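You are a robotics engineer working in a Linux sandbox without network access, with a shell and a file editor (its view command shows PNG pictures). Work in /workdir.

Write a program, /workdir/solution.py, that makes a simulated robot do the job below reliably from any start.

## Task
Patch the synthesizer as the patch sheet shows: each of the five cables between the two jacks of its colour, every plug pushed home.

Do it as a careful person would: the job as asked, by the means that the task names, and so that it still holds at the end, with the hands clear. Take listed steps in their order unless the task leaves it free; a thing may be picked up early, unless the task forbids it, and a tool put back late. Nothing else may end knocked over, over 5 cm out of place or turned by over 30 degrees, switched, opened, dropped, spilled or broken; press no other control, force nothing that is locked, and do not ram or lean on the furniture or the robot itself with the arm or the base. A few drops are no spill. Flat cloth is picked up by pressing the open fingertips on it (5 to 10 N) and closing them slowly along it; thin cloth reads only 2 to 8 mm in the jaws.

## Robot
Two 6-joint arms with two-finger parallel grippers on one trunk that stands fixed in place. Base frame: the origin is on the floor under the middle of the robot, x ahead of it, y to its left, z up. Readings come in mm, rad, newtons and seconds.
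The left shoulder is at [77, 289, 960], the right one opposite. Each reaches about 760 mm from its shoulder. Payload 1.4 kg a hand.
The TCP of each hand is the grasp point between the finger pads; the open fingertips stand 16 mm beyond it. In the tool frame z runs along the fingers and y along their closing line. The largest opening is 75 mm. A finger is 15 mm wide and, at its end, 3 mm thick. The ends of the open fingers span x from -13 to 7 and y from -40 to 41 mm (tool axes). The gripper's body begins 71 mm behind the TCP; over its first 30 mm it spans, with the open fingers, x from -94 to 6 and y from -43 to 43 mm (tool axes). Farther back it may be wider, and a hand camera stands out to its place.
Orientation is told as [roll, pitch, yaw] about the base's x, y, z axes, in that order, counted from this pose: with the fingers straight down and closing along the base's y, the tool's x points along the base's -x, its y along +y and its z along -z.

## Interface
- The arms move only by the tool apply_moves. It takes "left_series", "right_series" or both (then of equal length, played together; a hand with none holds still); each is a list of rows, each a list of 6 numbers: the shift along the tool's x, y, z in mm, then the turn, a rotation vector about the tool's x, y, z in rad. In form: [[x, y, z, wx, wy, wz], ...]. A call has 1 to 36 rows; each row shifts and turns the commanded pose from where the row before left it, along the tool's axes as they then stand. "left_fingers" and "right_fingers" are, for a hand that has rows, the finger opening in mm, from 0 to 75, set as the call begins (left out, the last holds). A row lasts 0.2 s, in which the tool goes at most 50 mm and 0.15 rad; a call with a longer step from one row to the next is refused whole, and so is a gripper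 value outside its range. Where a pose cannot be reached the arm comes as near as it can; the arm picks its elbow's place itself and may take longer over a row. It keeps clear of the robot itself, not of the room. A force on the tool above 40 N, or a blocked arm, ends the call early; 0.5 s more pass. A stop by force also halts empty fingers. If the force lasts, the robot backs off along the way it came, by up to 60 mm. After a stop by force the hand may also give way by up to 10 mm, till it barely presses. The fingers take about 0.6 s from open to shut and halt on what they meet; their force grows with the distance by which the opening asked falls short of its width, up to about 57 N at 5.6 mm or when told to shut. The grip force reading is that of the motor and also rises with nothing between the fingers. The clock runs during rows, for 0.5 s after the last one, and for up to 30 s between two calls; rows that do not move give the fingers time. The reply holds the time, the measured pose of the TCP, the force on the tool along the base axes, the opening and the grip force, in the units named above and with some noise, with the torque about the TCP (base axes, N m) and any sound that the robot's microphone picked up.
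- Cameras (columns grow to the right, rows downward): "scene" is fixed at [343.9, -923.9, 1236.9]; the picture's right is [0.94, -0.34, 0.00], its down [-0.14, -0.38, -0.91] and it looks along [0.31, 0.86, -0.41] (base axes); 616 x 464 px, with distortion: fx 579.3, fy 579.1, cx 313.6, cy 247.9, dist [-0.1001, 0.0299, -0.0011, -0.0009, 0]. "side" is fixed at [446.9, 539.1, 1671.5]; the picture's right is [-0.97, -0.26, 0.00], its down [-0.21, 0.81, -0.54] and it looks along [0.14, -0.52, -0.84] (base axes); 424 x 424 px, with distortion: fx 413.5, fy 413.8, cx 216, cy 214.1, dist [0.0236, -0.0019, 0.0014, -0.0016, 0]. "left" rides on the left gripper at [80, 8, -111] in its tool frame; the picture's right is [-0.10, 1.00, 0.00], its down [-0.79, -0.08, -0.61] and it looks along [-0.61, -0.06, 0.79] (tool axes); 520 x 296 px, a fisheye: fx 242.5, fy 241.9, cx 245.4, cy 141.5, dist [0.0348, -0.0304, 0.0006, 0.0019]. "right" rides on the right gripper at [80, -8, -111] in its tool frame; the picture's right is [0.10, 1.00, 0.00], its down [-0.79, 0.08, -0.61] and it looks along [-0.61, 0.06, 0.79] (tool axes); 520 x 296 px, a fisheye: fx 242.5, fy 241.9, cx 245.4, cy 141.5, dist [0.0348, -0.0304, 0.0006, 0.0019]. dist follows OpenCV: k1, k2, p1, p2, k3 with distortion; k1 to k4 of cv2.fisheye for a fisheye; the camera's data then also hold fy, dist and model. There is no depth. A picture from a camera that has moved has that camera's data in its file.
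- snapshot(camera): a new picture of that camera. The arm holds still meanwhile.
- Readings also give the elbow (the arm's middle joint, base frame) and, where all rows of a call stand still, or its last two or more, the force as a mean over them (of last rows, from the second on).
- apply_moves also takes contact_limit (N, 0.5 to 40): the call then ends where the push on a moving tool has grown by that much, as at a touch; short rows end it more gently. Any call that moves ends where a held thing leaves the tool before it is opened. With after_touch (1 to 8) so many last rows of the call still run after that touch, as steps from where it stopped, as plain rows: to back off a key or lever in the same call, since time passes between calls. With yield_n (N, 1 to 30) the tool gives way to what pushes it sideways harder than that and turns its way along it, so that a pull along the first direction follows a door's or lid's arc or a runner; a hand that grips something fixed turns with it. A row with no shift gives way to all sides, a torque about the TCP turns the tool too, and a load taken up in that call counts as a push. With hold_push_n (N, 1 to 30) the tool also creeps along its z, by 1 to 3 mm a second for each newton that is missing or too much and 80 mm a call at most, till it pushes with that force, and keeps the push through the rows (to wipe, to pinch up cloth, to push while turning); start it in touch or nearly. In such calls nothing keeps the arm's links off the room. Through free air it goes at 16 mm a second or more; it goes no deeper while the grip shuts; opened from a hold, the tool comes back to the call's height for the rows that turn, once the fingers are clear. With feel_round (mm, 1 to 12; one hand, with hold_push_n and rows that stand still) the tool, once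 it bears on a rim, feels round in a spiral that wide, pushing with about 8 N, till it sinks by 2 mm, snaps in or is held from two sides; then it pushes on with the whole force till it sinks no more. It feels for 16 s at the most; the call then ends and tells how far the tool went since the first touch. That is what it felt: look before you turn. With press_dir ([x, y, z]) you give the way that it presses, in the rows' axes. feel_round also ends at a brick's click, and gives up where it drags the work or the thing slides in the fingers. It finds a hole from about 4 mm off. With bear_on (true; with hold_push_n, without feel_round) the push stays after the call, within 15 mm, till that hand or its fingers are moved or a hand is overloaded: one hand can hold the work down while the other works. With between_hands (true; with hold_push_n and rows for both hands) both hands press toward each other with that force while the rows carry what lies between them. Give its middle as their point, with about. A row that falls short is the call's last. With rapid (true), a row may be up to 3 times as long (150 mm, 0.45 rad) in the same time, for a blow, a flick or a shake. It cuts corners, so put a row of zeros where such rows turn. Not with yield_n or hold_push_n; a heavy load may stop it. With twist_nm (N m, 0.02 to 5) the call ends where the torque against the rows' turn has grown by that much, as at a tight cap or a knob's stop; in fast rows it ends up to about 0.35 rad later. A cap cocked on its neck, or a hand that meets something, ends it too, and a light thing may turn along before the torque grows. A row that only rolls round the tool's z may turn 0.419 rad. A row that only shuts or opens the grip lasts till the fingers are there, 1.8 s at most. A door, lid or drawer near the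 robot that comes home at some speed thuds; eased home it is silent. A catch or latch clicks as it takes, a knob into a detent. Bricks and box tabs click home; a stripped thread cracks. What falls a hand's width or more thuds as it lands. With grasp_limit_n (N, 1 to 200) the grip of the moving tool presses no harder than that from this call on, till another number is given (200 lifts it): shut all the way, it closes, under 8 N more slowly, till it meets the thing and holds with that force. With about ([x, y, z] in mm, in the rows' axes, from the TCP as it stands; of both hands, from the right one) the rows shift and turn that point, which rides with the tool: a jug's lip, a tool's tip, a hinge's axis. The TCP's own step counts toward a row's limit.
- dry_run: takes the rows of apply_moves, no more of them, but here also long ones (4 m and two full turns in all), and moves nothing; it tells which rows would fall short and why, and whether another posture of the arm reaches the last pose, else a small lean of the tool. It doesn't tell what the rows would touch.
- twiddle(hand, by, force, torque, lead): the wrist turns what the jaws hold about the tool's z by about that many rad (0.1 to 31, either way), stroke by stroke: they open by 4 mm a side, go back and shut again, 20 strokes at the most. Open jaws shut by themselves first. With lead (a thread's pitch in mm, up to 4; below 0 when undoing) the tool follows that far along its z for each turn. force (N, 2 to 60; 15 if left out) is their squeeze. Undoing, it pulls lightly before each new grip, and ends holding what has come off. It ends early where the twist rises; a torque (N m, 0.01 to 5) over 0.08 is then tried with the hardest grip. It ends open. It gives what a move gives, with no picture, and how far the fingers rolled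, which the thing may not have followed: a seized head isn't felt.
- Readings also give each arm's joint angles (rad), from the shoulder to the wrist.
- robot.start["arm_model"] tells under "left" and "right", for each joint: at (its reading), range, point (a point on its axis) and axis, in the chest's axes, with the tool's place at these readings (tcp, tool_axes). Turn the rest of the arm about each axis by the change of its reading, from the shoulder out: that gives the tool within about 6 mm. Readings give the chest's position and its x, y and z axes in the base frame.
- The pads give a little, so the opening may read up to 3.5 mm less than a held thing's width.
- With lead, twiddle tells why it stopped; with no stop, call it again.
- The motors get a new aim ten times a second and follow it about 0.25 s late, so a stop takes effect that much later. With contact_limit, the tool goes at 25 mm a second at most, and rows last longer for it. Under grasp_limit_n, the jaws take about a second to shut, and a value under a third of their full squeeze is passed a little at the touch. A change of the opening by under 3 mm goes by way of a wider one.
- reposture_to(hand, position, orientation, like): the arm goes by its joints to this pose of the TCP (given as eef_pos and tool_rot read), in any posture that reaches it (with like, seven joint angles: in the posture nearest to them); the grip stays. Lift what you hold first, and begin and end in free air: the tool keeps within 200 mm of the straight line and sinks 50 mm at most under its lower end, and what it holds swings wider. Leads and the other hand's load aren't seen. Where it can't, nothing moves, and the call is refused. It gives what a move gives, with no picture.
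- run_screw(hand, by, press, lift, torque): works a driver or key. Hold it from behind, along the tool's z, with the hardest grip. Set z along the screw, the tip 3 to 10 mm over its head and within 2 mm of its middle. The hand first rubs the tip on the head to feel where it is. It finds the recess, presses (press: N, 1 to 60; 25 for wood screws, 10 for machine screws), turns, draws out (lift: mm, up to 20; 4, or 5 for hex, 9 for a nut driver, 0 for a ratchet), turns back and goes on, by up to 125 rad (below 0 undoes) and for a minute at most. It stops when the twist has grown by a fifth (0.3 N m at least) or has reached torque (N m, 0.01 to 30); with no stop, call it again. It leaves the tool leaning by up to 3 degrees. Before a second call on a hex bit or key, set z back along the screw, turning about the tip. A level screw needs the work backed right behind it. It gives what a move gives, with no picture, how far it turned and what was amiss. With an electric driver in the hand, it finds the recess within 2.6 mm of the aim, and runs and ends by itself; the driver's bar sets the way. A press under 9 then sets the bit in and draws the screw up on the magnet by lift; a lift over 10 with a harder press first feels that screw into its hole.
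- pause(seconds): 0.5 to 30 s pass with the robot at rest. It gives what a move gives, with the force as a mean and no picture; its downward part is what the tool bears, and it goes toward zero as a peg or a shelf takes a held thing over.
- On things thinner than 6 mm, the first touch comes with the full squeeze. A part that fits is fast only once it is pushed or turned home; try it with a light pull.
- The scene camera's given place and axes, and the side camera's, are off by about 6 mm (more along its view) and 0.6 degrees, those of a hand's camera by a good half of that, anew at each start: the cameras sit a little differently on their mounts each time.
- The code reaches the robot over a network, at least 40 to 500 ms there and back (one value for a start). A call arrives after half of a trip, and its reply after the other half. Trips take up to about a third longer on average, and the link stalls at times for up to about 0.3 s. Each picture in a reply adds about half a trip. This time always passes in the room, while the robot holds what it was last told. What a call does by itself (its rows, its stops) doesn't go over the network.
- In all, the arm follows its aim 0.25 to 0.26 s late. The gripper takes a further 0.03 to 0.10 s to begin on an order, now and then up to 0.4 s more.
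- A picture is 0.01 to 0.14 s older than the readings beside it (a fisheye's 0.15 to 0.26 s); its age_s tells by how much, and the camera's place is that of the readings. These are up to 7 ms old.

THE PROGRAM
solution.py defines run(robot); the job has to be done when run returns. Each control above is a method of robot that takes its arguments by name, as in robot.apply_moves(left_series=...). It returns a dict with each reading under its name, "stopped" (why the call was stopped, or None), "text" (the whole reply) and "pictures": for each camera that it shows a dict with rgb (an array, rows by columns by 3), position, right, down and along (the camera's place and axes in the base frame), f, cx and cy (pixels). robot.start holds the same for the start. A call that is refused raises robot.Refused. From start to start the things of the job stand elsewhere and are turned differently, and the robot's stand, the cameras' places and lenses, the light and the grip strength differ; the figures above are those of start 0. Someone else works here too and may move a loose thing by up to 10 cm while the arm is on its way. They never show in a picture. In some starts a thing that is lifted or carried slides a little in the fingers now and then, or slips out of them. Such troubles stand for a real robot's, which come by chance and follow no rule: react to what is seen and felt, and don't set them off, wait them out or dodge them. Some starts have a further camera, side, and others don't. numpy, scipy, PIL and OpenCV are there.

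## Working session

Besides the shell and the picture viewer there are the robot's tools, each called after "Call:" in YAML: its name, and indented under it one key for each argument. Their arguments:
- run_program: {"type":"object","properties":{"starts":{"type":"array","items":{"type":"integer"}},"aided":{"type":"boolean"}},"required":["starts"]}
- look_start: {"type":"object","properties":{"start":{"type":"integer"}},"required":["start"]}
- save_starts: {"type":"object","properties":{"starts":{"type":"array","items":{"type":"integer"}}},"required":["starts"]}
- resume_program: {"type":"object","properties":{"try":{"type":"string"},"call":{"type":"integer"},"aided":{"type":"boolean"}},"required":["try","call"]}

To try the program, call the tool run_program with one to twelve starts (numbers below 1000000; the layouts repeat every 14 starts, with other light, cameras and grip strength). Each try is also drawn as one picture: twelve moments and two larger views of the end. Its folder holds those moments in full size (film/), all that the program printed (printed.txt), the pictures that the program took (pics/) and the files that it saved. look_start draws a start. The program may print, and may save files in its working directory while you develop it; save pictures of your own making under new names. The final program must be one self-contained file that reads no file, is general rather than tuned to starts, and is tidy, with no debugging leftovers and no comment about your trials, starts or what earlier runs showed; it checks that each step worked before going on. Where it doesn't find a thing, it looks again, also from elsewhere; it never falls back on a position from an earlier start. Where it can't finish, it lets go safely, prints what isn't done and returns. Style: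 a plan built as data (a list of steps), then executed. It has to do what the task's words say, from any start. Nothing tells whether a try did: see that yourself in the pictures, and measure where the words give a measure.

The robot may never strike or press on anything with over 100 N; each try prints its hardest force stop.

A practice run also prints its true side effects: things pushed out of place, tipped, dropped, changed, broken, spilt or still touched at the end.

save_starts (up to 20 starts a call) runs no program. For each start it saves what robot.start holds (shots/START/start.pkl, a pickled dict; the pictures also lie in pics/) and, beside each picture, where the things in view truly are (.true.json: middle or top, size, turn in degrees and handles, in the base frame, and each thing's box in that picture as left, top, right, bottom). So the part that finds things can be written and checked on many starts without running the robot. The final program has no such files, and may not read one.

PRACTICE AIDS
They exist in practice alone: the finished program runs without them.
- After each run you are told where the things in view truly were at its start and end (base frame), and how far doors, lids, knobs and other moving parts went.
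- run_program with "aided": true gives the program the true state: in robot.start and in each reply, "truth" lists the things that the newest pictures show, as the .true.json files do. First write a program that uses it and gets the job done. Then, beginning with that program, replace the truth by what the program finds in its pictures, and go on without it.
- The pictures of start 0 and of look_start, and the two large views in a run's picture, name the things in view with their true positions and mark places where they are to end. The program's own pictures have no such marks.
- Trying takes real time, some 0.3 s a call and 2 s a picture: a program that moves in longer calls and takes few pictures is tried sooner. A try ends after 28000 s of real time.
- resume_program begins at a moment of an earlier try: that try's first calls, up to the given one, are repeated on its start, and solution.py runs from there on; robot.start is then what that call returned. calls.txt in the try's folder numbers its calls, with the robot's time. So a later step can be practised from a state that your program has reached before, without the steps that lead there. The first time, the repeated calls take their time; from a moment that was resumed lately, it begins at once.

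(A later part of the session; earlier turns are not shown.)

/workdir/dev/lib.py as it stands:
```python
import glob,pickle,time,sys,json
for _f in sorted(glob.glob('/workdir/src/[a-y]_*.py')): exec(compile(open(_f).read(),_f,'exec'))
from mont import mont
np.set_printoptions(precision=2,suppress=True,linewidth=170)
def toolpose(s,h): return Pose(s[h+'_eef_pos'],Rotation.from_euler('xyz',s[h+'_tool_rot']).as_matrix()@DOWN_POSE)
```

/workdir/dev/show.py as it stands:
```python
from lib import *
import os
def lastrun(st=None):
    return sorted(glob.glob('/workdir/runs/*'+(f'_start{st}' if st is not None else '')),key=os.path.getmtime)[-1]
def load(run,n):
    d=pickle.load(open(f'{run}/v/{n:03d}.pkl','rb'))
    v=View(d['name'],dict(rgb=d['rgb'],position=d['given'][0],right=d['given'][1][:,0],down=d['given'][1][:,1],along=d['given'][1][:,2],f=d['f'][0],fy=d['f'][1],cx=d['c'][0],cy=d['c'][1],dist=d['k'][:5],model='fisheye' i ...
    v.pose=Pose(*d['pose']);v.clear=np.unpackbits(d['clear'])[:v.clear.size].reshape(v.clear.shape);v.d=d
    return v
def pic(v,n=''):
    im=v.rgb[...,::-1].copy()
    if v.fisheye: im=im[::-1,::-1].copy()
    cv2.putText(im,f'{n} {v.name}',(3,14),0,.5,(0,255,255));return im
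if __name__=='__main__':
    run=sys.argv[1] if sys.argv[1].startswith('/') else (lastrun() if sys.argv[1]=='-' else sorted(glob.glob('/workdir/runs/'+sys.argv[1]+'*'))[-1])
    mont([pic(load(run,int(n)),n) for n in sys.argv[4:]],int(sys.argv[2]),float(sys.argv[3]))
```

```bash
cd /workdir/runs/011_start2; wc log.txt; head -150 log.txt | cut -c1-260
```

```text
 1126 15236 87373 log.txt
[pic 1 scene]
search scene 12
  right t=5.3 rows=12 at=[ 320.1 -460.2  991. ] err=[ 0.1 -0.2  1.1] F=[-1.4  0.5 -0.9] w=75.0 {} None
  left t=9.5 rows=18 at=[441.5 -51.5 886.3] err=[ 0.9 -1.1  1.4] F=[-2.1  2.3 -0.6] w=0.0 {'left_fingers': 0.0} None
[pic 2 left]
look left (12, array([2.5, 5.3, 5.7, 2.4, 3.1, 2.6]))
  left t=12.7 rows=10 at=[541.6 130.1 884.6] err=[ 1.   0.5 -0.2] F=[-3.4  1.3 -0.4] w=0.0 {'left_fingers': 0.0} None
[pic 3 left]
look left (46, array([-0.3, -6.5, -3.4,  0.2,  2.1,  0.3]))
  left t=15.3 rows=6 at=[491.3 130.5 920. ] err=[0.8 0.9 0.1] F=[ 1.7 -1.1  0.3] w=0.0 {'left_fingers': 0.0} None
[pic 4 left]
look left (44, array([ 9.7, -3.3,  5.1, -1.2, -1.2, -0.1]))
  left t=18.7 rows=10 at=[491.5  69.  921.6] err=[ 1.  -0.6  1.9] F=[ 0.5 -0.5  0.6] w=0.0 {'left_fingers': 0.0} None
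[pic 5 left]
look left (42, array([ 4.7, -2.1,  1.4, -0.3, -0.2,  0.1]))
  left t=23.0 rows=15 at=[320.8 459.3 989.2] err=[ 0.7 -0.8 -0.6] F=[-2.8 -0.8 -1.1] w=0.0 {} None
  right t=26.8 rows=16 at=[491.1 -49.  885.3] err=[0.5 1.4 0.4] F=[-3.1 -0.7  0. ] w=0.0 {'right_fingers': 0.0} None
[pic 6 right]
look right (46, array([-3.6, -4.5,  4.2, -2.9, -0.2,  2.8]))
  right t=29.4 rows=6 at=[ 439.9 -170.1  884.6] err=[-0.8  0.3 -0.2] F=[ 1.9  1.1 -0.3] w=0.0 {'right_fingers': 0.0} None
[pic 7 right]
look right (46, array([-1.2, -0.6,  5.3,  0. , -0. , -0.2]))
  right t=32.8 rows=10 at=[ 491.4 -229.3  920.9] err=[0.8 1.2 1. ] F=[-2.1 -0.4 -0.2] w=0.0 {'right_fingers': 0.0} None
[pic 8 right]
look right (46, array([ 2. , -1.2, -0.6,  0.6, -0.6,  0.1]))
  right t=37.4 rows=16 at=[391.  -50.2 920.6] err=[0.4 0.3 0.7] F=[-0.8 -1.9 -0.5] w=0.0 {'right_fingers': 0.0} None
[pic 9 right]
look right (45, array([ 0.1,  2.7, -2. , -0.4,  0.1, -0.1]))
errors left [ 0.8  0.6 -3.5  6.8  0.  -2.8] [-1.2 -0.5  2.2] [-0.1 -0.3 -0.   1.6 -0.3 -2.1]
errors right [ 0.6  0.7  0.6 -0.2 -1.5 -3. ] [ 2.2 -1.6 -0.7] [ 0.3 -0.3  0.  -0.2 -0.1  0. ]
panel [520.3 -51.9 790.4] 0.3265465635991731 rms 0.9931961378070842
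  right t=41.9 rows=15 at=[ 321.1 -459.5  980.9] err=[1.1 0.5 0.5] F=[-1.2  1.8 -1.5] w=0.0 {} None
  left t=45.1 rows=13 at=[490.  177.  850.7] err=[ 1.1 -1.   0.5] F=[-3.   0.5  0. ] w=0.0 {} None
[pic 10 left]
look left (17, array([ 2.9, -3.1,  1.4, -0.3, -1. , -0.1]))
  left t=47.9 rows=8 at=[578.5 269.8 852.1] err=[-0.3  1.9  1.7] F=[-3.3 -0.3 -0.1] w=0.0 {} None
[pic 11 left]
look left (40, array([-2.8, -2.8, -1.2,  0.1,  0.6,  0.2]))
  left t=52.4 rows=16 at=[320.2 459.5 979.8] err=[ 0.1 -0.5 -0.6] F=[-1.4 -1.2  0. ] w=0.0 {} None
  right t=56.2 rows=16 at=[576.2 -89.1 892.3] err=[0.6 1.8 1.9] F=[-4.2 -1.3 -0.8] w=0.0 {} None
[pic 12 right]
look right (26, array([-0.8, -0.4, -0.8, -0.1, -0. , -0.1]))
  right t=60.8 rows=16 at=[ 320.8 -459.1  981.1] err=[0.8 0.9 0.7] F=[-1.  -0.1 -0.6] w=0.0 {} None
  left t=65.1 rows=19 at=[487.  -61.9 893.6] err=[ 1.3 -0.9  3.5] F=[-3.7  3.4 -0.3] w=0.0 {} None
[pic 13 left]
look left (22, array([ 1.7,  6.3,  2.4, -0. , -0.6,  0.1]))
  left t=70.2 rows=19 at=[320.5 459.7 980.6] err=[ 0.5 -0.4  0.2] F=[ 0.  -0.9 -0.8] w=0.0 {} None
  right t=73.0 rows=11 at=[ 522.5 -282.2  851. ] err=[ 0.7 -0.2  0.6] F=[-3.7 -0.1 -0.3] w=0.0 {} None
[pic 14 right]
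look right (35, array([ 1.5,  0.5,  0.6,  0.4, -0.2,  0. ]))
  right t=76.5 rows=11 at=[ 520.8 -372.5  849.6] err=[-1.  -0.4 -0.8] F=[ 0.4 -0.4  0.2] w=0.0 {} None
[pic 15 right]
look right (41, array([ 0.3,  1.8, -1.1,  0.2, -0.4, -0.1]))
    red at [-49.6 312.6 -44.5] heading 41 rise -18 evidence 0.81
    red at [-48.6 350.8 -42.7] heading 50 rise -17 evidence 0.69
LYING red ['[-49.6 312.6 -44.5] head 40 rise -18 ev 0.8', '[-48.6 350.8 -42.7] head 50 rise -17 ev 0.7'] TRUE ['[-51.  357.  -45.5] head -0 rise 0', '[-51.  313.  -45.5] head -0 rise 0']
    yellow at [-49.7 260.8 -46.9] heading 1 rise -1 evidence 1.00
    yellow at [-49.4 217.7 -45.7] heading 1 rise 1 evidence 1.47
LYING yellow ['[-49.4 217.7 -45.7] head 1 rise 1 ev 1.5', '[-49.7 260.8 -46.9] head 1 rise -1 ev 1.0'] TRUE ['[-51.  262.  -45.5] head -0 rise 0', '[-51.  218.  -45.5] head -0 rise 0']
    green at [ -49.4 -261.3  -45.3] heading 0 rise -1 evidence 0.79
    green at [ -50.1 -217.9  -45.1] heading 1 rise -1 evidence 1.86
LYING green ['[ -50.1 -217.9  -45.1] head 0 rise -1 ev 1.9', '[ -49.4 -261.3  -45.3] head -0 rise -1 ev 0.8'] TRUE ['[ -51.  -218.   -45.5] head -0 rise 0', '[ -51.  -262.   -45.5] head -0 rise 0']
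    blue at [ -49.2 -355.8  -45.7] heading 1 rise -1 evidence -0.13
    blue at [ -47.9 -312.5  -44.5] heading 1 rise -1 evidence 1.00
    blue at [ -43.9 -312.7  -44.8] heading 1 rise -1 evidence -0.03
    blue at [280.7  79.4  13.4] heading 34 rise -21 evidence -0.28
LYING blue ['[ -47.9 -312.5  -44.5] head 1 rise -1 ev 1.0'] TRUE ['[ -51.  -313.   -45.5] head -0 rise 0', '[ -51.  -357.   -45.5] head -0 rise 0']
    purple at [162.9 -76.1 -45. ] heading 92 rise -0 evidence 2.90
    purple at [207.1 -76.3 -45.5] heading 92 rise -1 evidence 2.49
    purple at [283.6  86.9  -2.7] heading -145 rise 23 evidence -0.24
LYING purple ['[162.9 -76.1 -45. ] head 92 rise -0 ev 2.9', '[207.1 -76.3 -45.5] head 91 rise -1 ev 2.5'] TRUE ['[165.  -78.  -45.5] head 90 rise 0', '[209.  -78.  -45.5] head 90 rise 0']
[pic 16 scene]
[pic 17 side]
sheet scene (np.float32(0.68035024), {'red': [('OUT', 1), ('IN', 2)], 'yellow': [('OUT', 0), ('IN', 0)], 'green': [('OUT', 4), ('IN', 3)], 'blue': [('OUT', 3), ('IN', 4)], 'purple': [('OUT', 2), ('IN', 5)]})
CHECKPOINT 37 0
========= a green plug into OUT jack 5
  right t=82.0 rows=11 at=[ 503.4 -290.3  851.5] err=[1.4 1.5 1.2] F=[-2.7  0.6 -0.5] w=0.0 {} None
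[pic 18 right]
look right (41, array([ 1.1, -0.6,  0.2,  0.3, -0.1, -0.1]))
  right t=85.8 rows=13 at=[ 533.1 -351.2  851.9] err=[1.2 0.6 1.5] F=[-2.2 -0.2  0.3] w=0.0 {} None
[pic 19 right]
look right (40, array([ 1. ,  1.7, -0.3,  0.1, -0.2,  0.1]))
    green at [ -50.2 -261.6  -45. ] heading 0 rise -2 evidence 1.87
    green at [ -50.2 -218.   -45. ] heading 0 rise -2 evidence 1.86
LYING green ['[ -50.2 -261.6  -45. ] head -0 rise -2 ev 1.9', '[ -50.2 -218.   -45. ] head 0 rise -2 ev 1.9'] TRUE ['[ -51.  -218.   -45.5] head -0 rise 0', '[ -51.  -262.   -45.5] head -0 rise 0']
grasp right lean 75 roll 0 skew 0 bite 6.0 direct True cost 2.0 room 31.6 open 28.0
grasp right lean 75 roll 0 skew -12 bite 6.0 direct True cost 3.3 room 8.7 open 28.0
  right t=90.3 rows=15 at=[ 491.  -272.7  794.9] err=[1.3 0.8 0.7] F=[1.3 0.1 0.4] w=27.9 {'right_fingers': 28.0} None
[pic 20 right]
refit by [-2.7  0.6  0.4] turn 0 evidence 0.92 [1. 1. 0. 1.]
  right t=92.2 rows=6 at=[ 477.7 -270.3  765.7] err=[0.9 0.4 2.2] F=[0.2 0.4 1.2] w=27.9 {} None
  right t=94.0 rows=6 at=[ 478.3 -270.9  755.5] err=[-0.4  0.3  4.2] F=[ 3.7 -0.3  5.9] w=27.9 {} None
  right t=95.8 rows=5 at=[ 477.4 -271.2  755.3] err=[-1.2 -0.   4. ] F=[ 3.  -0.8  4.2] w=10.5 {'right_fingers': 0.0} None
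  right t=97.4 rows=5 at=[ 485.4 -273.   796.2] err=[ 1.2 -0.8  0.5] F=[-3.  -0.2  0.5] w=10.5 {} None
[pic 21 right]
   INHAND tip [32.3  1.2 16.6] model [29.   0.  18.9] lean 80.3 ERR [-2.4  1.7  3. ]
mouth turn -5.765850155015277e-17 1.4523417110124195
  right t=101.9 rows=19 at=[ 510.  -123.2  862.3] err=[ 0.   0.7 -1. ] F=[-0.4  0.4  0. ] w=10.5 {} None
  right t=103.9 rows=7 at=[ 509.6 -124.1  838.2] err=[-0.4 -0.1 -1.1] F=[-0.5  0.2  1.1] w=10.5 {} None
  left t=109.5 rows=25 at=[402.2  26.8 851. ] err=[2.1 0.8 0.7] F=[-3.6  0.3  0.1] w=0.0 {} None
[pic 22 left]
look left None
  left t=115.4 rows=24 at=[401.   55.2 850.6] err=[ 0.8 -0.8  0.3] F=[-0.6  1.7  0.5] w=0.0 {} None
[pic 23 left]
look left None
[pic 24 right]
hold [27.9  0.7 16. ] was [29.   0.  18.9] lean 77.1 side -1.3 evidence 1.19 views 2 sd [1.7 1.4 1.3]
   INHAND tip [34.2 -1.3 19.5] model [27.9  0.7 16. ] lean 80.4 ERR [ 1.7 -2.  -7. ]
  right t=117.8 rows=7 at=[ 512.2 -123.   827.8] err=[0.9 0.8 2.8] F=[-2.4 -1.1  3.6] w=10.5 {} None
  right t=119.8 rows=7 at=[ 511.9 -123.8  827.7] err=[1.3 0.8 4.8] F=[-3.6 -0.6  3.6] w=10.5 {} None
  right t=122.0 rows=8 at=[ 513.3 -124.7  825.8] err=[ 7.   1.8 20.3] F=[-6.6 -3.1  8.9] w=10.5 {} None
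enter [0. 0. 0.] tip [ 3.1 -0.9  5. ]
  right t=125.0 rows=12 at=[ 508.9 -123.7  818.8] err=[ 4.8  2.9 13.2] F=[-5.6 -0.3  5.6] w=10.5 {} None
enter [-2.2 -0.   0. ] tip [-2.   0.3 -2.2]
  right t=127.9 rows=12 at=[ 512.  -123.9  819.1] err=[ 3.5  2.7 13.5] F=[-11.7  -1.3   9.9] w=10.5 {} None
enter [2.2 0.  0. ] tip [ 1.1 -0.  -1.9]
  right t=130.9 rows=12 at=[ 510.4 -123.1  819.2] err=[ 4.1  1.3 13.6] F=[-7.1 -0.9  8.2] w=10.5 {} None
enter [-0.   2.2  0. ] tip [-0.4  0.7 -1.7]
  right t=133.9 rows=12 at=[ 510.7 -124.1  819.5] err=[ 4.4  4.6 14. ] F=[-5.1 -0.1  7.3] w=10.5 {} None
enter [ 0.  -2.2  0. ] tip [ 0.   0.1 -1.4]
  right t=135.9 rows=7 at=[ 510.2 -121.9  833.4] err=[-1.1  2.  -1.7] F=[ 1.6 -0.2 -1.4] w=10.5 {} None
  right t=137.2 rows=4 at=[ 510.1 -121.7  835.5] err=[-1.2  2.2 -1.6] F=[ 1.8  0.6 -1. ] w=10.5 {} None
  left t=142.7 rows=24 at=[401.4  28.5 851. ] err=[1.8 0.  0.8] F=[-2.5  0.3 -0.4] w=0.0 {} None
[pic 25 left]
look left None
  left t=148.6 rows=24 at=[400.5  57.6 850.9] err=[ 0.9 -0.8  0.6] F=[-0.5  2.3 -0.5] w=0.0 {} None
[pic 26 left]
look left None
[pic 27 right]
hold [28.4  0.4 13.6] was [27.9  0.7 16. ] lean 80.5 side -2.0 evidence 1.13 views 2 sd [1.7 1.4 1.3]
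   INHAND tip [34.5 -2.2 17.6] model [28.4  0.4 13.6] lean 84.3 ERR [ 2.6 -2.7 -6.8]
  right t=151.0 rows=7 at=[ 512.  -121.9  827.2] err=[-0.   1.4  2.6] F=[-2.6 -1.8  2.9] w=10.5 {} None
  right t=153.0 rows=7 at=[ 511.8 -122.8  826.9] err=[-0.2  1.6  4.4] F=[-2.4 -0.1  3.4] w=10.5 {} None
  right t=155.1 rows=8 at=[ 513.  -123.7  824.9] err=[ 4.8  2.5 20.1] F=[-6.7 -0.9  9.8] w=10.5 {} None
enter [0. 0. 0.] tip [ 2.2 -0.1  4.6]
  right t=158.1 rows=12 at=[ 509.6 -123.4  818.6] err=[ 3.6  2.9 13.7] F=[-5.  -0.8  6.8] w=10.5 {} None
enter [-2.2 -0.   0. ] tip [-1.8  0.1 -1.9]
  right t=161.1 rows=12 at=[ 512.6 -123.2  818.5] err=[ 2.2  3.  13.6] F=[-10.5  -2.2   9.7] w=10.5 {} None
enter [2.2 0.  0. ] tip [ 1.1  0.  -2. ]
  right t=164.1 rows=12 at=[ 511.4 -122.8  818.7] err=[ 3.3  1.3 13.7] F=[-8.4 -1.1  7.3] w=10.5 {} None
enter [-0.   2.2  0. ] tip [ 0.   0.3 -1.7]
  right t=167.0 rows=12 at=[ 511.5 -124.1  819. ] err=[ 3.4  4.2 14.2] F=[-8.7 -1.5  7.8] w=10.5 {} None
enter [ 0.  -2.2  0. ] tip [ 0.1 -0.5 -1.4]
  right t=169.0 rows=7 at=[ 511.3 -121.6  831.8] err=[-0.7  1.7 -3. ] F=[ 0.8  0.  -1.2] w=10.5 {} None
TROUBLE the plug sits too badly in the hand to reach its jack
  right t=170.0 rows=2 at=[ 510.  -120.9  830.2] err=[-1.3  0.7 -1.6] F=[ 0.  -0.7  1.1] w=10.5 {} None
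  right t=171.8 rows=5 at=[ 510.  -121.2  830.3] err=[-1.3  0.5 -1.5] F=[0.3 0.2 0.2] w=27.6 {'right_fingers': 28.0} None
  right t=173.1 rows=4 at=[ 489.8 -120.2  853.1] err=[-0.5  0.8 -0.5] F=[ 0.1  0.6 -3. ] w=27.6 {} None
  left t=176.7 rows=15 at=[321.1 459.6 979.4] err=[ 1.1 -0.5 -0.9] F=[-1.6 -0.9 -1. ] w=0.0 {} None
  right t=180.5 rows=16 at=[ 318.7 -458.4  979. ] err=[-1.2  1.5 -1.3] F=[-2.   0.2 -0.4] w=27.6 {} None
```

View /workdir/runs/011_start2/film.png

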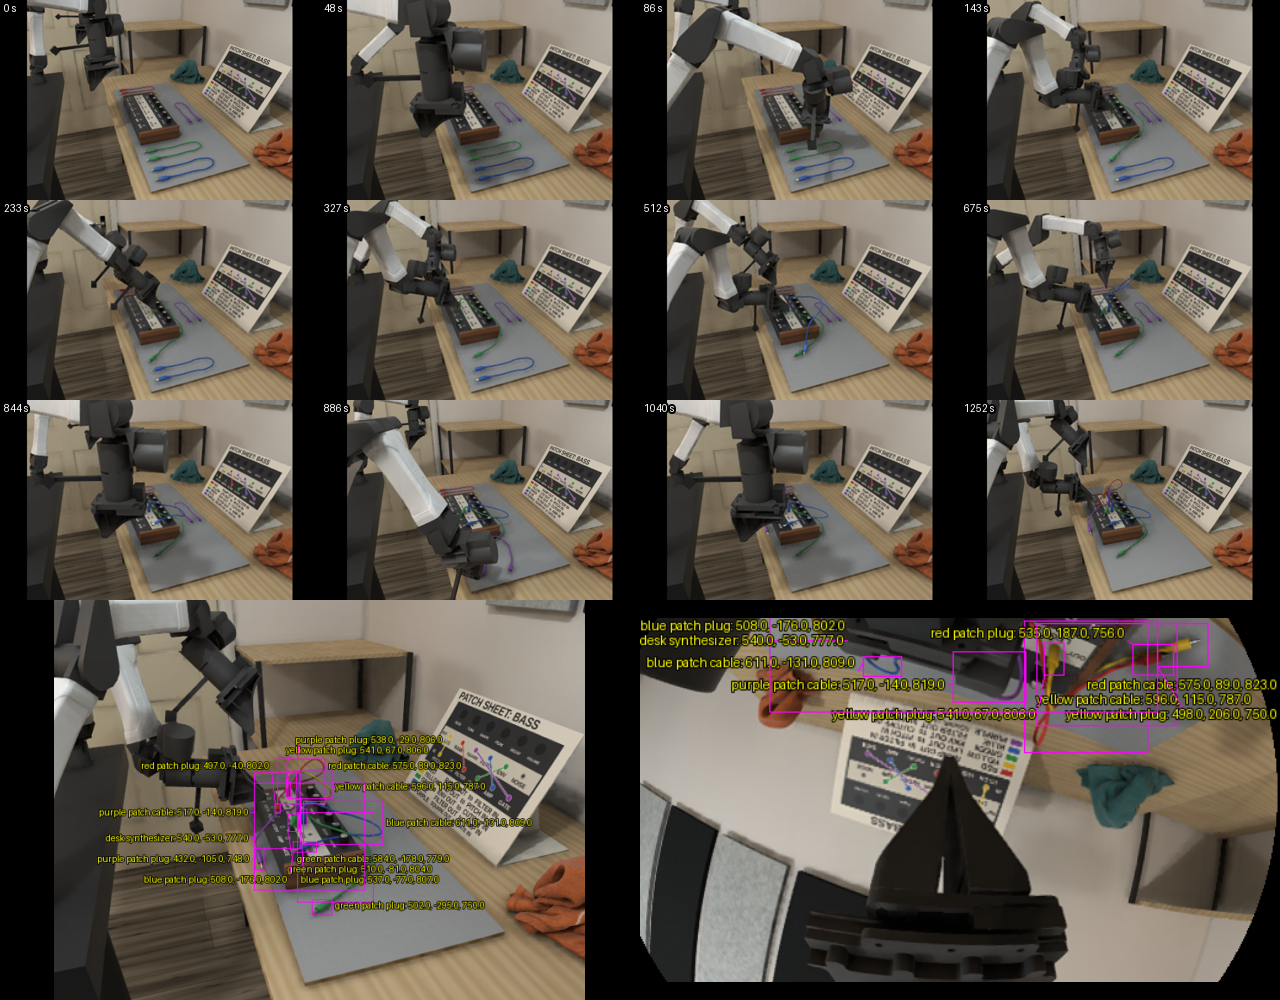

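```bash
cd /workdir/runs/011_start2; sed -n 150,620p log.txt | grep -v '^\[pic' | grep -v '^  \(left\|right\) t=' | cut -c1-220; tail -1 log.txt
```

```text
========= a green plug into OUT jack 5
look right (35, array([0.7, 0.4, 0.3, 0.2, 0.1, 0.1]))
look right (32, array([-0.2,  1.1, -1.4,  0.1, -0.1, -0.2]))
    green at [ -51.9 -261.2  -44.9] heading 41 rise -1 evidence 1.72
    green at [-19.8 -80.3   9.2] heading -71 rise 20 evidence 1.12
    green at [ 96.5  26.7 -41.1] heading 157 rise 21 evidence -0.24
    green at [  83.9 -103.2  -43.3] heading -34 rise 7 evidence -0.39
    green at [ 90.8  68.4 -43.6] heading 145 rise 8 evidence -0.26
    green at [112.6 -11.4 -41.6] heading 139 rise 13 evidence -0.30
look right (24, array([ 0.4,  0. ,  0.6,  0.1, -0.2, -0.1]))
    green at [ -51.7 -261.   -45.1] heading 41 rise -1 evidence 2.53
    green at [-19.5 -79.9   8.8] heading -70 rise 19 evidence 1.80
    green at [ 95.9  25.5 -40.7] heading 157 rise 21 evidence -0.25
    green at [  83.9 -103.2  -43.3] heading -34 rise 7 evidence -0.39
    green at [ 105.7 -175.2  -53.1] heading -7 rise 33 evidence -0.40
    green at [ 90.8  68.4 -43.6] heading 145 rise 8 evidence -0.26
LYING green ['[ -51.7 -261.   -45.1] head 40 rise -1 ev 2.5', '[-19.5 -79.9   8.8] head -70 rise 19 ev 1.8'] TRUE ['[-18.9 -76.5   9.1] head 54 rise 18', '[ -52.4 -262.7  -45.5] head 39 rise 0']
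grasp right lean 75 roll 0 skew -24 bite 6.0 direct True cost 4.1 room 8.5 open 28.0
grasp right lean 60 roll 0 skew 0 bite 6.0 direct True cost 1.2 room 25.1 open 28.0
refit by [-1.8  0.2  0.8] turn 0 evidence 0.86 [1.  1.  0.  0.9]
   INHAND tip [ -7.  -17.9  21.4] model [26.2  0.  27.1] lean -70.2 ERR [ -5.4 -37.8  -0.3]
mouth turn -5.765850155015277e-17 1.211409676351432
look left None
look left (40, array([-2.1,  5.1, -5.2,  0.1,  0.3, -0.1]))
hold [24.   1.5 26.6] was [26.2  0.  27.1] lean 43.5 side -1.7 evidence 1.16 views 2 sd [1.5 1.1 0.9]
   INHAND tip [26.7 -2.7 31. ] model [24.   1.5 26.6] lean 59.1 ERR [ 2.4 -4.3 -4.5]
look left (32, array([ 5.3,  4.2, -2.8,  0.4, -0.2, -0.4]))
look left (38, array([-0.2,  4.3, -3.1, -0. ,  0.1,  0.1]))
hold [22.3  0.8 32.1] was [24.   1.5 26.6] lean 40.2 side -2.0 evidence 1.27 views 2 sd [1.  0.8 0.7]
   INHAND tip [20.8 -6.7 34.5] model [22.3  0.8 32.1] lean 40.1 ERR [ 2.8 -7.5 -0.4]
enter [0. 0. 0.] tip [-0.4 -0.9 -1.8]
enter [-2.2 -0.   0. ] tip [-2.3 -0.9 -2.4]
enter [2.2 0.  0. ] tip [ 1.  -0.8 -2.5]
enter [-0.   2.2  0. ] tip [-0.3 -0.2 -2.6]
enter [ 0.  -2.2  0. ] tip [-1.6 -3.1 -2.4]
look left (33, array([ 2.4,  2.1, -1. ,  0.1, -0.2, -0.2]))
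look left (40, array([ 0.1,  3.2, -2. , -0.1,  0.1,  0.1]))
hold [21.7 -0.5 31.4] was [22.3  0.8 32.1] lean 41.4 side -1.8 evidence 1.28 views 2 sd [1.  0.9 0.7]
   INHAND tip [ 18.3 -10.4  34.9] model [21.7 -0.5 31.4] lean 35.2 ERR [ 4.9 -9.9  0. ]
enter [0. 0. 0.] tip [ 1.  -1.8 -1.7]
enter [-2.2 -0.   0. ] tip [-0.8 -1.9 -2.1]
enter [2.2 0.  0. ] tip [ 1.9 -1.2 -2.3]
enter [-0.   2.2  0. ] tip [ 0.3 -0.4 -2.3]
enter [ 0.  -2.2  0. ] tip [ 0.1 -3.1 -2. ]
TROUBLE the pin does not find the jack
CHECKPOINT 135 1
========= a green plug into IN jack 4
look right (39, array([0. , 0.6, 0.3, 0.2, 0. , 0.2]))
look right (38, array([ 0.2,  1.8, -1.4,  0.1, -0.2, -0. ]))
    green at [ -53.2 -258.4  -44.8] heading 40 rise -1 evidence 1.71
    green at [  5.2 -64.5  11.6] heading 36 rise 26 evidence 1.44
    green at [101.3 161.3 -39.2] heading 165 rise -34 evidence -0.32
    green at [107.7  21.9 -44.8] heading 131 rise -1 evidence 0.15
    green at [ 96.6  30.4 -44.2] heading 175 rise -4 evidence -0.39
LYING green ['[ -53.2 -258.4  -44.8] head 39 rise -1 ev 1.7', '[  5.2 -64.5  11.6] head 35 rise 26 ev 1.4'] TRUE ['[  3.4 -64.8  10.1] head 41 rise 18', '[ -53.4 -259.7  -45.5] head 39 rise 0']
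grasp right lean 75 roll 5 skew -24 bite 5.9 direct True cost 4.2 room 13.0 open 28.0
grasp right lean 70 roll 0 skew 0 bite 6.0 direct True cost 1.7 room 33.8 open 28.0
refit by [-2.1  0.5  1.5] turn 5 evidence 0.87 [1. 1. 0. 1.]
   INHAND tip [29.9 -2.4 22.1] model [28.4  0.  21.8] lean 81.2 ERR [ 0.4 -2.8 -0.5]
mouth turn -5.765850155015277e-17 1.3753500357158135
look left (35, array([ 1.3,  2. , -1. ,  0.1, -0.2, -0.1]))
look left None
hold [26.9  1.3 18.7] was [28.4  0.  21.8] lean 89.2 side -0.9 evidence 1.21 views 2 sd [0.7 1.4 0.7]
   INHAND tip [29.5 -1.9 24.8] model [26.9  1.3 18.7] lean 82.0 ERR [ 4.8 -3.2 -4.5]
TROUBLE the plug sits too badly in the hand to reach its jack
========= a green plug into IN jack 4
look right (36, array([-0. ,  0.2,  0.4,  0.2, -0.1,  0. ]))
look right (23, array([-0.7,  1.7, -0.4, -0. , -0.3,  0.1]))
    green at [ -32.1 -245.6  -45.3] heading 31 rise -1 evidence 1.73
    green at [-37.1 -63.3   7.7] heading -63 rise 17 evidence 0.71
    green at [101.9 -29.6 -43.1] heading -30 rise 10 evidence -0.32
    green at [ 63.3  12.1 -42.3] heading 178 rise 1 evidence -0.21
    green at [ 69.6 -35.8 -28.7] heading 144 rise 8 evidence -0.49
look left (26, array([ 6.4,  3.7,  6.3, -0.3, -0.7, -0.4]))
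    green at [ -32.2 -245.4  -45.6] heading 31 rise -1 evidence 2.47
    green at [-39.4 -64.4   8.8] heading -79 rise 20 evidence 2.09
    green at [  96.3 -134.2  -40.5] heading -167 rise -25 evidence 0.15
    green at [  85.9 -132.9  -42. ] heading -168 rise -15 evidence -0.37
    green at [ 95.  -28.8 -43.3] heading -26 rise 10 evidence -0.28
LYING green ['[ -32.2 -245.4  -45.6] head 31 rise -1 ev 2.5', '[-39.4 -64.4   8.8] head -79 rise 20 ev 2.1'] TRUE ['[-38.8 -60.1   9.1] head 85 rise 18', '[ -33.3 -247.   -45.5] head 30 rise 0']
grasp right lean 110 roll 0 skew 0 bite 5.9 direct False cost 9.6 room 23.9 open 28.0
grasp right lean 60 roll 0 skew 0 bite 6.0 direct True cost 1.3 room 25.0 open 28.0
refit by [-1.4  1.4  4. ] turn 0 evidence 0.95 [1. 1. 0. 1.]
   INHAND tip [-16.1  -5.6  23.1] model [26.2  0.  27.1] lean -78.8 ERR [  2.8 -42.7  -0.9]
mouth turn -5.765850155015277e-17 1.315166265525181
look left (35, array([ 0.2,  0.8, -1.5, -0. ,  0.1, -0.1]))
look left (28, array([-1.1,  1.1, -1.7, -0.2,  0.1,  0.1]))
hold [28.7  0.1 25.8] was [26.2  0.  27.1] lean 73.4 side 0.4 evidence 1.02 views 2 sd [0.6 1.2 0.6]
   INHAND tip [26.  -2.3 35. ] model [28.7  0.1 25.8] lean 55.7 ERR [ 9.2 -2.6 -2.2]
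look left (36, array([ 1. ,  2.3, -0.3, -0. ,  0.1,  0. ]))
look left (32, array([-0.5,  2.7, -4.3, -0.4, -0.3,  0.2]))
hold [29.1  0.5 25.2] was [28.7  0.1 25.8] lean 75.7 side 0.0 evidence 0.88 views 2 sd [0.6 1.1 0.5]
   INHAND tip [29.9 -4.6 31.1] model [29.1  0.5 25.2] lean 68.6 ERR [ 5.4 -5.2 -2.5]
enter [0. 0. 0.] tip [ 3.1 -0.7  0.4]
enter [-2.2 -0.   0. ] tip [ 0.9 -2.   0.1]
enter [2.2 0.  0. ] tip [ 5.5 -0.7  0.2]
enter [-0.   2.2  0. ] tip [3.4 0.9 0.3]
enter [ 0.  -2.2  0. ] tip [ 3.2 -2.6  0.2]
look left (35, array([ 0.6,  1.8,  0. , -0.1,  0. ,  0.1]))
look left (41, array([ 0.9,  4.2, -3.4, -0.4, -0.2, -0.2]))
hold [29.4  0.5 24.5] was [29.1  0.5 25.2] lean 77.1 side -0.2 evidence 0.76 views 2 sd [0.6 0.9 0.5]
   INHAND tip [30.3 -4.3 29.8] model [29.4  0.5 24.5] lean 70.5 ERR [ 4.8 -5.  -2.1]
enter [0. 0. 0.] tip [ 3.9 -0.9  0.3]
enter [-2.2 -0.   0. ] tip [ 1.8 -2.1  0.3]
enter [2.2 0.  0. ] tip [ 6.2 -0.4  0.1]
enter [-0.   2.2  0. ] tip [3.4 0.4 0.3]
enter [ 0.  -2.2  0. ] tip [ 3.7 -3.2  0.3]
TROUBLE the pin does not find the jack
CHECKPOINT 215 2
========= a blue plug into OUT jack 4
look right (37, array([ 0.1, -0. , -0.2,  0.3, -0.1, -0.1]))
look right (31, array([ 0.6,  1.9, -1. ,  0.1, -0.1,  0.1]))
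    blue at [ -50.8 -312.9  -44.9] heading 1 rise -2 evidence 1.81
    blue at [ -49.7 -356.3  -45.1] heading -0 rise -0 evidence 1.73
    blue at [299.4  87.1 -11.8] heading 24 rise 0 evidence -0.01
LYING blue ['[ -50.8 -312.9  -44.9] head 0 rise -2 ev 1.8', '[ -49.7 -356.3  -45.1] head -1 rise -0 ev 1.7'] TRUE ['[ -51.  -313.   -45.5] head -0 rise 0', '[ -51.  -357.   -45.5] head -0 rise 0']
grasp right lean 75 roll -5 skew 0 bite 5.6 direct True cost 2.5 room 29.0 open 28.0
grasp right lean 75 roll 0 skew 12 bite 6.0 direct True cost 2.9 room 33.2 open 28.0
refit by [-1.7  0.5  1.1] turn 1 evidence 0.93 [1. 1. 0. 1.]
   INHAND tip [30.  -1.2 20.4] model [29.   0.  18.9] lean 76.9 ERR [-1.3 -1.3 -1.1]
mouth turn -5.765850155015277e-17 1.5281420218278958
look left None
look left None
hold [25.3  0.5 19.9] was [29.   0.  18.9] lean 80.4 side -0.2 evidence 1.02 views 2 sd [1.6 1.4 1.4]
   INHAND tip [32.5  0.2 19.9] model [25.3  0.5 19.9] lean 78.1 ERR [-1.9 -0.2 -7. ]
enter [0. 0. 0.] tip [ 0.3  0.8 -1.2]
enter [-2.2 -0.   0. ] tip [-0.5  1.7 -0.3]
enter [2.2 0.  0. ] tip [ 1.3  0.6 -2.1]
enter [-0.   2.2  0. ] tip [ 0.7  1.2 -1.6]
enter [ 0.  -2.2  0. ] tip [ 0.9  0.4 -1.1]
TROUBLE the plug sits too badly in the hand to reach its jack
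========= a blue plug into OUT jack 4
look right (33, array([-0.1,  0.1, -0.5,  0.2, -0.2, -0. ]))
look right (37, array([ 0.1,  1.7, -0.9,  0.1, -0. , -0. ]))
    blue at [  -2.6 -228.4  -34.7] heading 66 rise 37 evidence 1.74
    blue at [72.2 36.1 -7.5] heading 152 rise -2 evidence -0.18
    blue at [33.2 -3.7  6.7] heading 173 rise -6 evidence 0.63
    blue at [  2.2 -23.3  10.5] heading -25 rise 18 evidence 1.63
    blue at [143.5 133.2 -44.6] heading 153 rise -2 evidence -0.80
LYING blue ['[  -2.6 -228.4  -34.7] head 66 rise 37 ev 1.7', '[  2.2 -23.3  10.5] head -25 rise 18 ev 1.6'] TRUE ['[ -0.4 -22.9  10.2] head -29 rise 20', '[  -3.5 -229.5  -35.3] head 71 rise 37']
grasp right lean 60 roll 0 skew 0 bite 6.0 direct True cost 1.4 room 16.0 open 28.0
grasp right lean 65 roll 20 skew 0 bite 6.0 direct True cost 1.9 room 14.2 open 28.0
refit by [-2.  -0.4  3.2] turn -10 evidence 0.92 [1. 1. 0. 1.]
   INHAND tip [30.5 -2.9 26.4] model [27.4  0.  24.5] lean 69.5 ERR [-3.7 -0.5 -2.7]
mouth turn -5.765850155015277e-17 1.3019635593542818
look left (7, array([-11.8,   3.8,  -4.7,  -1. ,  -2.3,   0.5]))
look left None
hold [26.   0.4 23.1] was [27.4  0.  24.5] lean 69.9 side -0.1 evidence 1.25 views 2 sd [1.1 1.3 1. ]
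   INHAND tip [31.4 -1.  28.3] model [26.   0.4 23.1] lean 68.9 ERR [ 2.4 -1.3 -7.1]
enter [0. 0. 0.] tip [3.6 0.1 4.6]
enter [-2.2 -0.   0. ] tip [ 1.7 -0.1  4.4]
enter [2.2 0.  0. ] tip [ 5.3 -0.1  4.3]
enter [-0.   2.2  0. ] tip [-0.7  0.8 -3.7]
push 5 tip [-1.   1.1 -4.2] [-2.2 -0.7  5.3] 
push 8 tip [-1.3  0.6 -5.7] [-3.  -0.9  9. ] 
   TEXT ['heard: snap']
push 11 tip [ -3.2   0.7 -10.6] [2.4 0.9 8.5] heard: snap
look left (36, array([-3.8, -0.5, -3.1, -0.2,  0.4,  0.1]))
gap ('OUT', 3) 2.0 evidence 0.50 of 1
   TRUE gap 1.0 tilt 1
look left (38, array([2.3, 0.2, 2.5, 0.5, 0.4, 0. ]))
gap ('OUT', 3) 1.0 evidence 0.98 of 2
   TRUE gap 1.0 tilt 1
CHECKPOINT 281 3
========= a blue plug into IN jack 5
look right (36, array([-0.3,  0.5, -0.2,  0.1,  0.2,  0.1]))
look right (35, array([-0.6,  1.1, -0.4, -0. , -0.1,  0.1]))
    blue at [  -1.6 -229.2  -35.8] heading 64 rise 33 evidence 1.85
    blue at [ 71.7 -73.1 -27.1] heading -170 rise -60 evidence -0.31
    blue at [ 83.5 144.9 -37.7] heading -167 rise -55 evidence -0.42
    blue at [166.8 -96.5 -32.5] heading 22 rise 44 evidence -0.14
LYING blue ['[  -1.6 -229.2  -35.8] head 64 rise 33 ev 1.9'] TRUE ['[  0.  -24.   13.5] head -10 rise 89', '[  -1.6 -229.3  -37.5] head 75 rise 31']
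grasp right lean 65 roll 15 skew 0 bite 6.0 direct True cost 1.6 room 17.3 open 28.0
refit by [-2.2 -0.2  0.5] turn -2 evidence 0.88 [1.  1.  0.  0.9]
   INHAND tip [26.8 -6.1 23.8] model [27.4  0.  24.5] lean 70.3 ERR [ 6.  -1.6 -0.5]
mouth turn -5.765850155015277e-17 1.277076611924338
look left (26, array([ 0.2,  2.2, -0.8, -0.1, -0.2,  0.2]))
look left (38, array([ 0.8,  3.3, -1.2, -0.3, -0.2, -0.1]))
hold [25.1  1.2 24.9] was [27.4  0.  24.5] lean 68.8 side 0.4 evidence 0.91 views 2 sd [0.8 1.1 0.5]
   INHAND tip [27.5 -0.4 26.1] model [25.1  1.2 24.9] lean 68.2 ERR [ 0.1 -1.6 -2.7]
enter [0. 0. 0.] tip [4.6 0.5 0.2]
enter [-2.2 -0.   0. ] tip [ 2.4  1.8 -1.8]
enter [2.2 0.  0. ] tip [ 7.1  1.4 -0.5]
enter [-0.   2.2  0. ] tip [ 5.   3.7 -2.2]
enter [ 0.  -2.2  0. ] tip [ 5.4  2.1 -1.6]
look left (27, array([-0.1,  2.4, -1.8, -0.3, -0.2, -0.1]))
look left (25, array([-1.8, -2.8, -2.1,  0.2,  0.7,  0.1]))
hold [27.3 -0.4 18.3] was [25.1  1.2 24.9] lean 80.4 side -0.6 evidence 1.10 views 2 sd [0.7 1.2 0.6]
   INHAND tip [28.9 -2.7 20. ] model [27.3 -0.4 18.3] lean 79.1 ERR [ 1.  -2.3 -2.1]
TROUBLE the plug sits too badly in the hand to reach its jack
========= a blue plug into IN jack 5
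look right (32, array([0.1, 0.3, 0.5, 0.1, 0.1, 0. ]))
look right (29, array([-1.1,  0.6, -0.4, -0.1, -0.1, -0.1]))
    blue at [ 42.5  76.4 -56.3] heading 7 rise 1 evidence -0.65
    blue at [ 91.  155.4 -40.8] heading -161 rise -22 evidence -0.31
    blue at [102.  161.9 -43.6] heading -175 rise -8 evidence 0.18
    blue at [ 87.6  52.4 -44.6] heading -171 rise -2 evidence -0.17
    blue at [-40.6 -79.9   6.6] heading -22 rise 5 evidence 0.83
look right (30, array([ 1.8, -0.9,  0.8, -0.1, -0.1, -0.1]))
    blue at [-40.8 -77.4   5.4] heading -18 rise 2 evidence 1.49
    blue at [ 42.5  76.4 -56.3] heading 7 rise 1 evidence -0.65
    blue at [ 91.  155.4 -40.8] heading -161 rise -22 evidence -0.31
    blue at [ 55.3 -93.9 -20.7] heading -19 rise 62 evidence -0.31
    blue at [102.  162.5 -43.7] heading -172 rise -8 evidence 0.12
LYING blue ['[-40.8 -77.4   5.4] head -18 rise 2 ev 1.5'] TRUE ['[  0.  -24.   13.5] head 0 rise 90', '[-42.1 -76.7   6.5] head -20 rise 0']
grasp right lean 75 roll 0 skew -12 bite 5.7 direct True cost 3.6 room 8.9 open 28.0
refit by [-2.   2.6  3.9] turn 1 evidence 0.83 [1.  1.  0.  0.9]
   INHAND tip [31.  -3.  19.5] model [29.   0.  18.9] lean 79.1 ERR [-3.2 -1.6 -0.6]
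mouth turn -5.765850155015277e-17 1.5035929737636025
look left (25, array([ 0.3,  2. , -0.6, -0.1, -0. ,  0.2]))
look left (33, array([ 0.8,  3.6, -1. , -0.3, -0.1, -0.2]))
hold [29.6  0.2 20.5] was [29.   0.  18.9] lean 78.0 side 1.0 evidence 0.88 views 2 sd [0.8 1.  0.5]
cpu 93.77816103100001
```

```bash
cd /workdir/dev; python3 show.py 011 3 1 10 11 20 22 23 24 14 15 21
```

```text
(no output)
```

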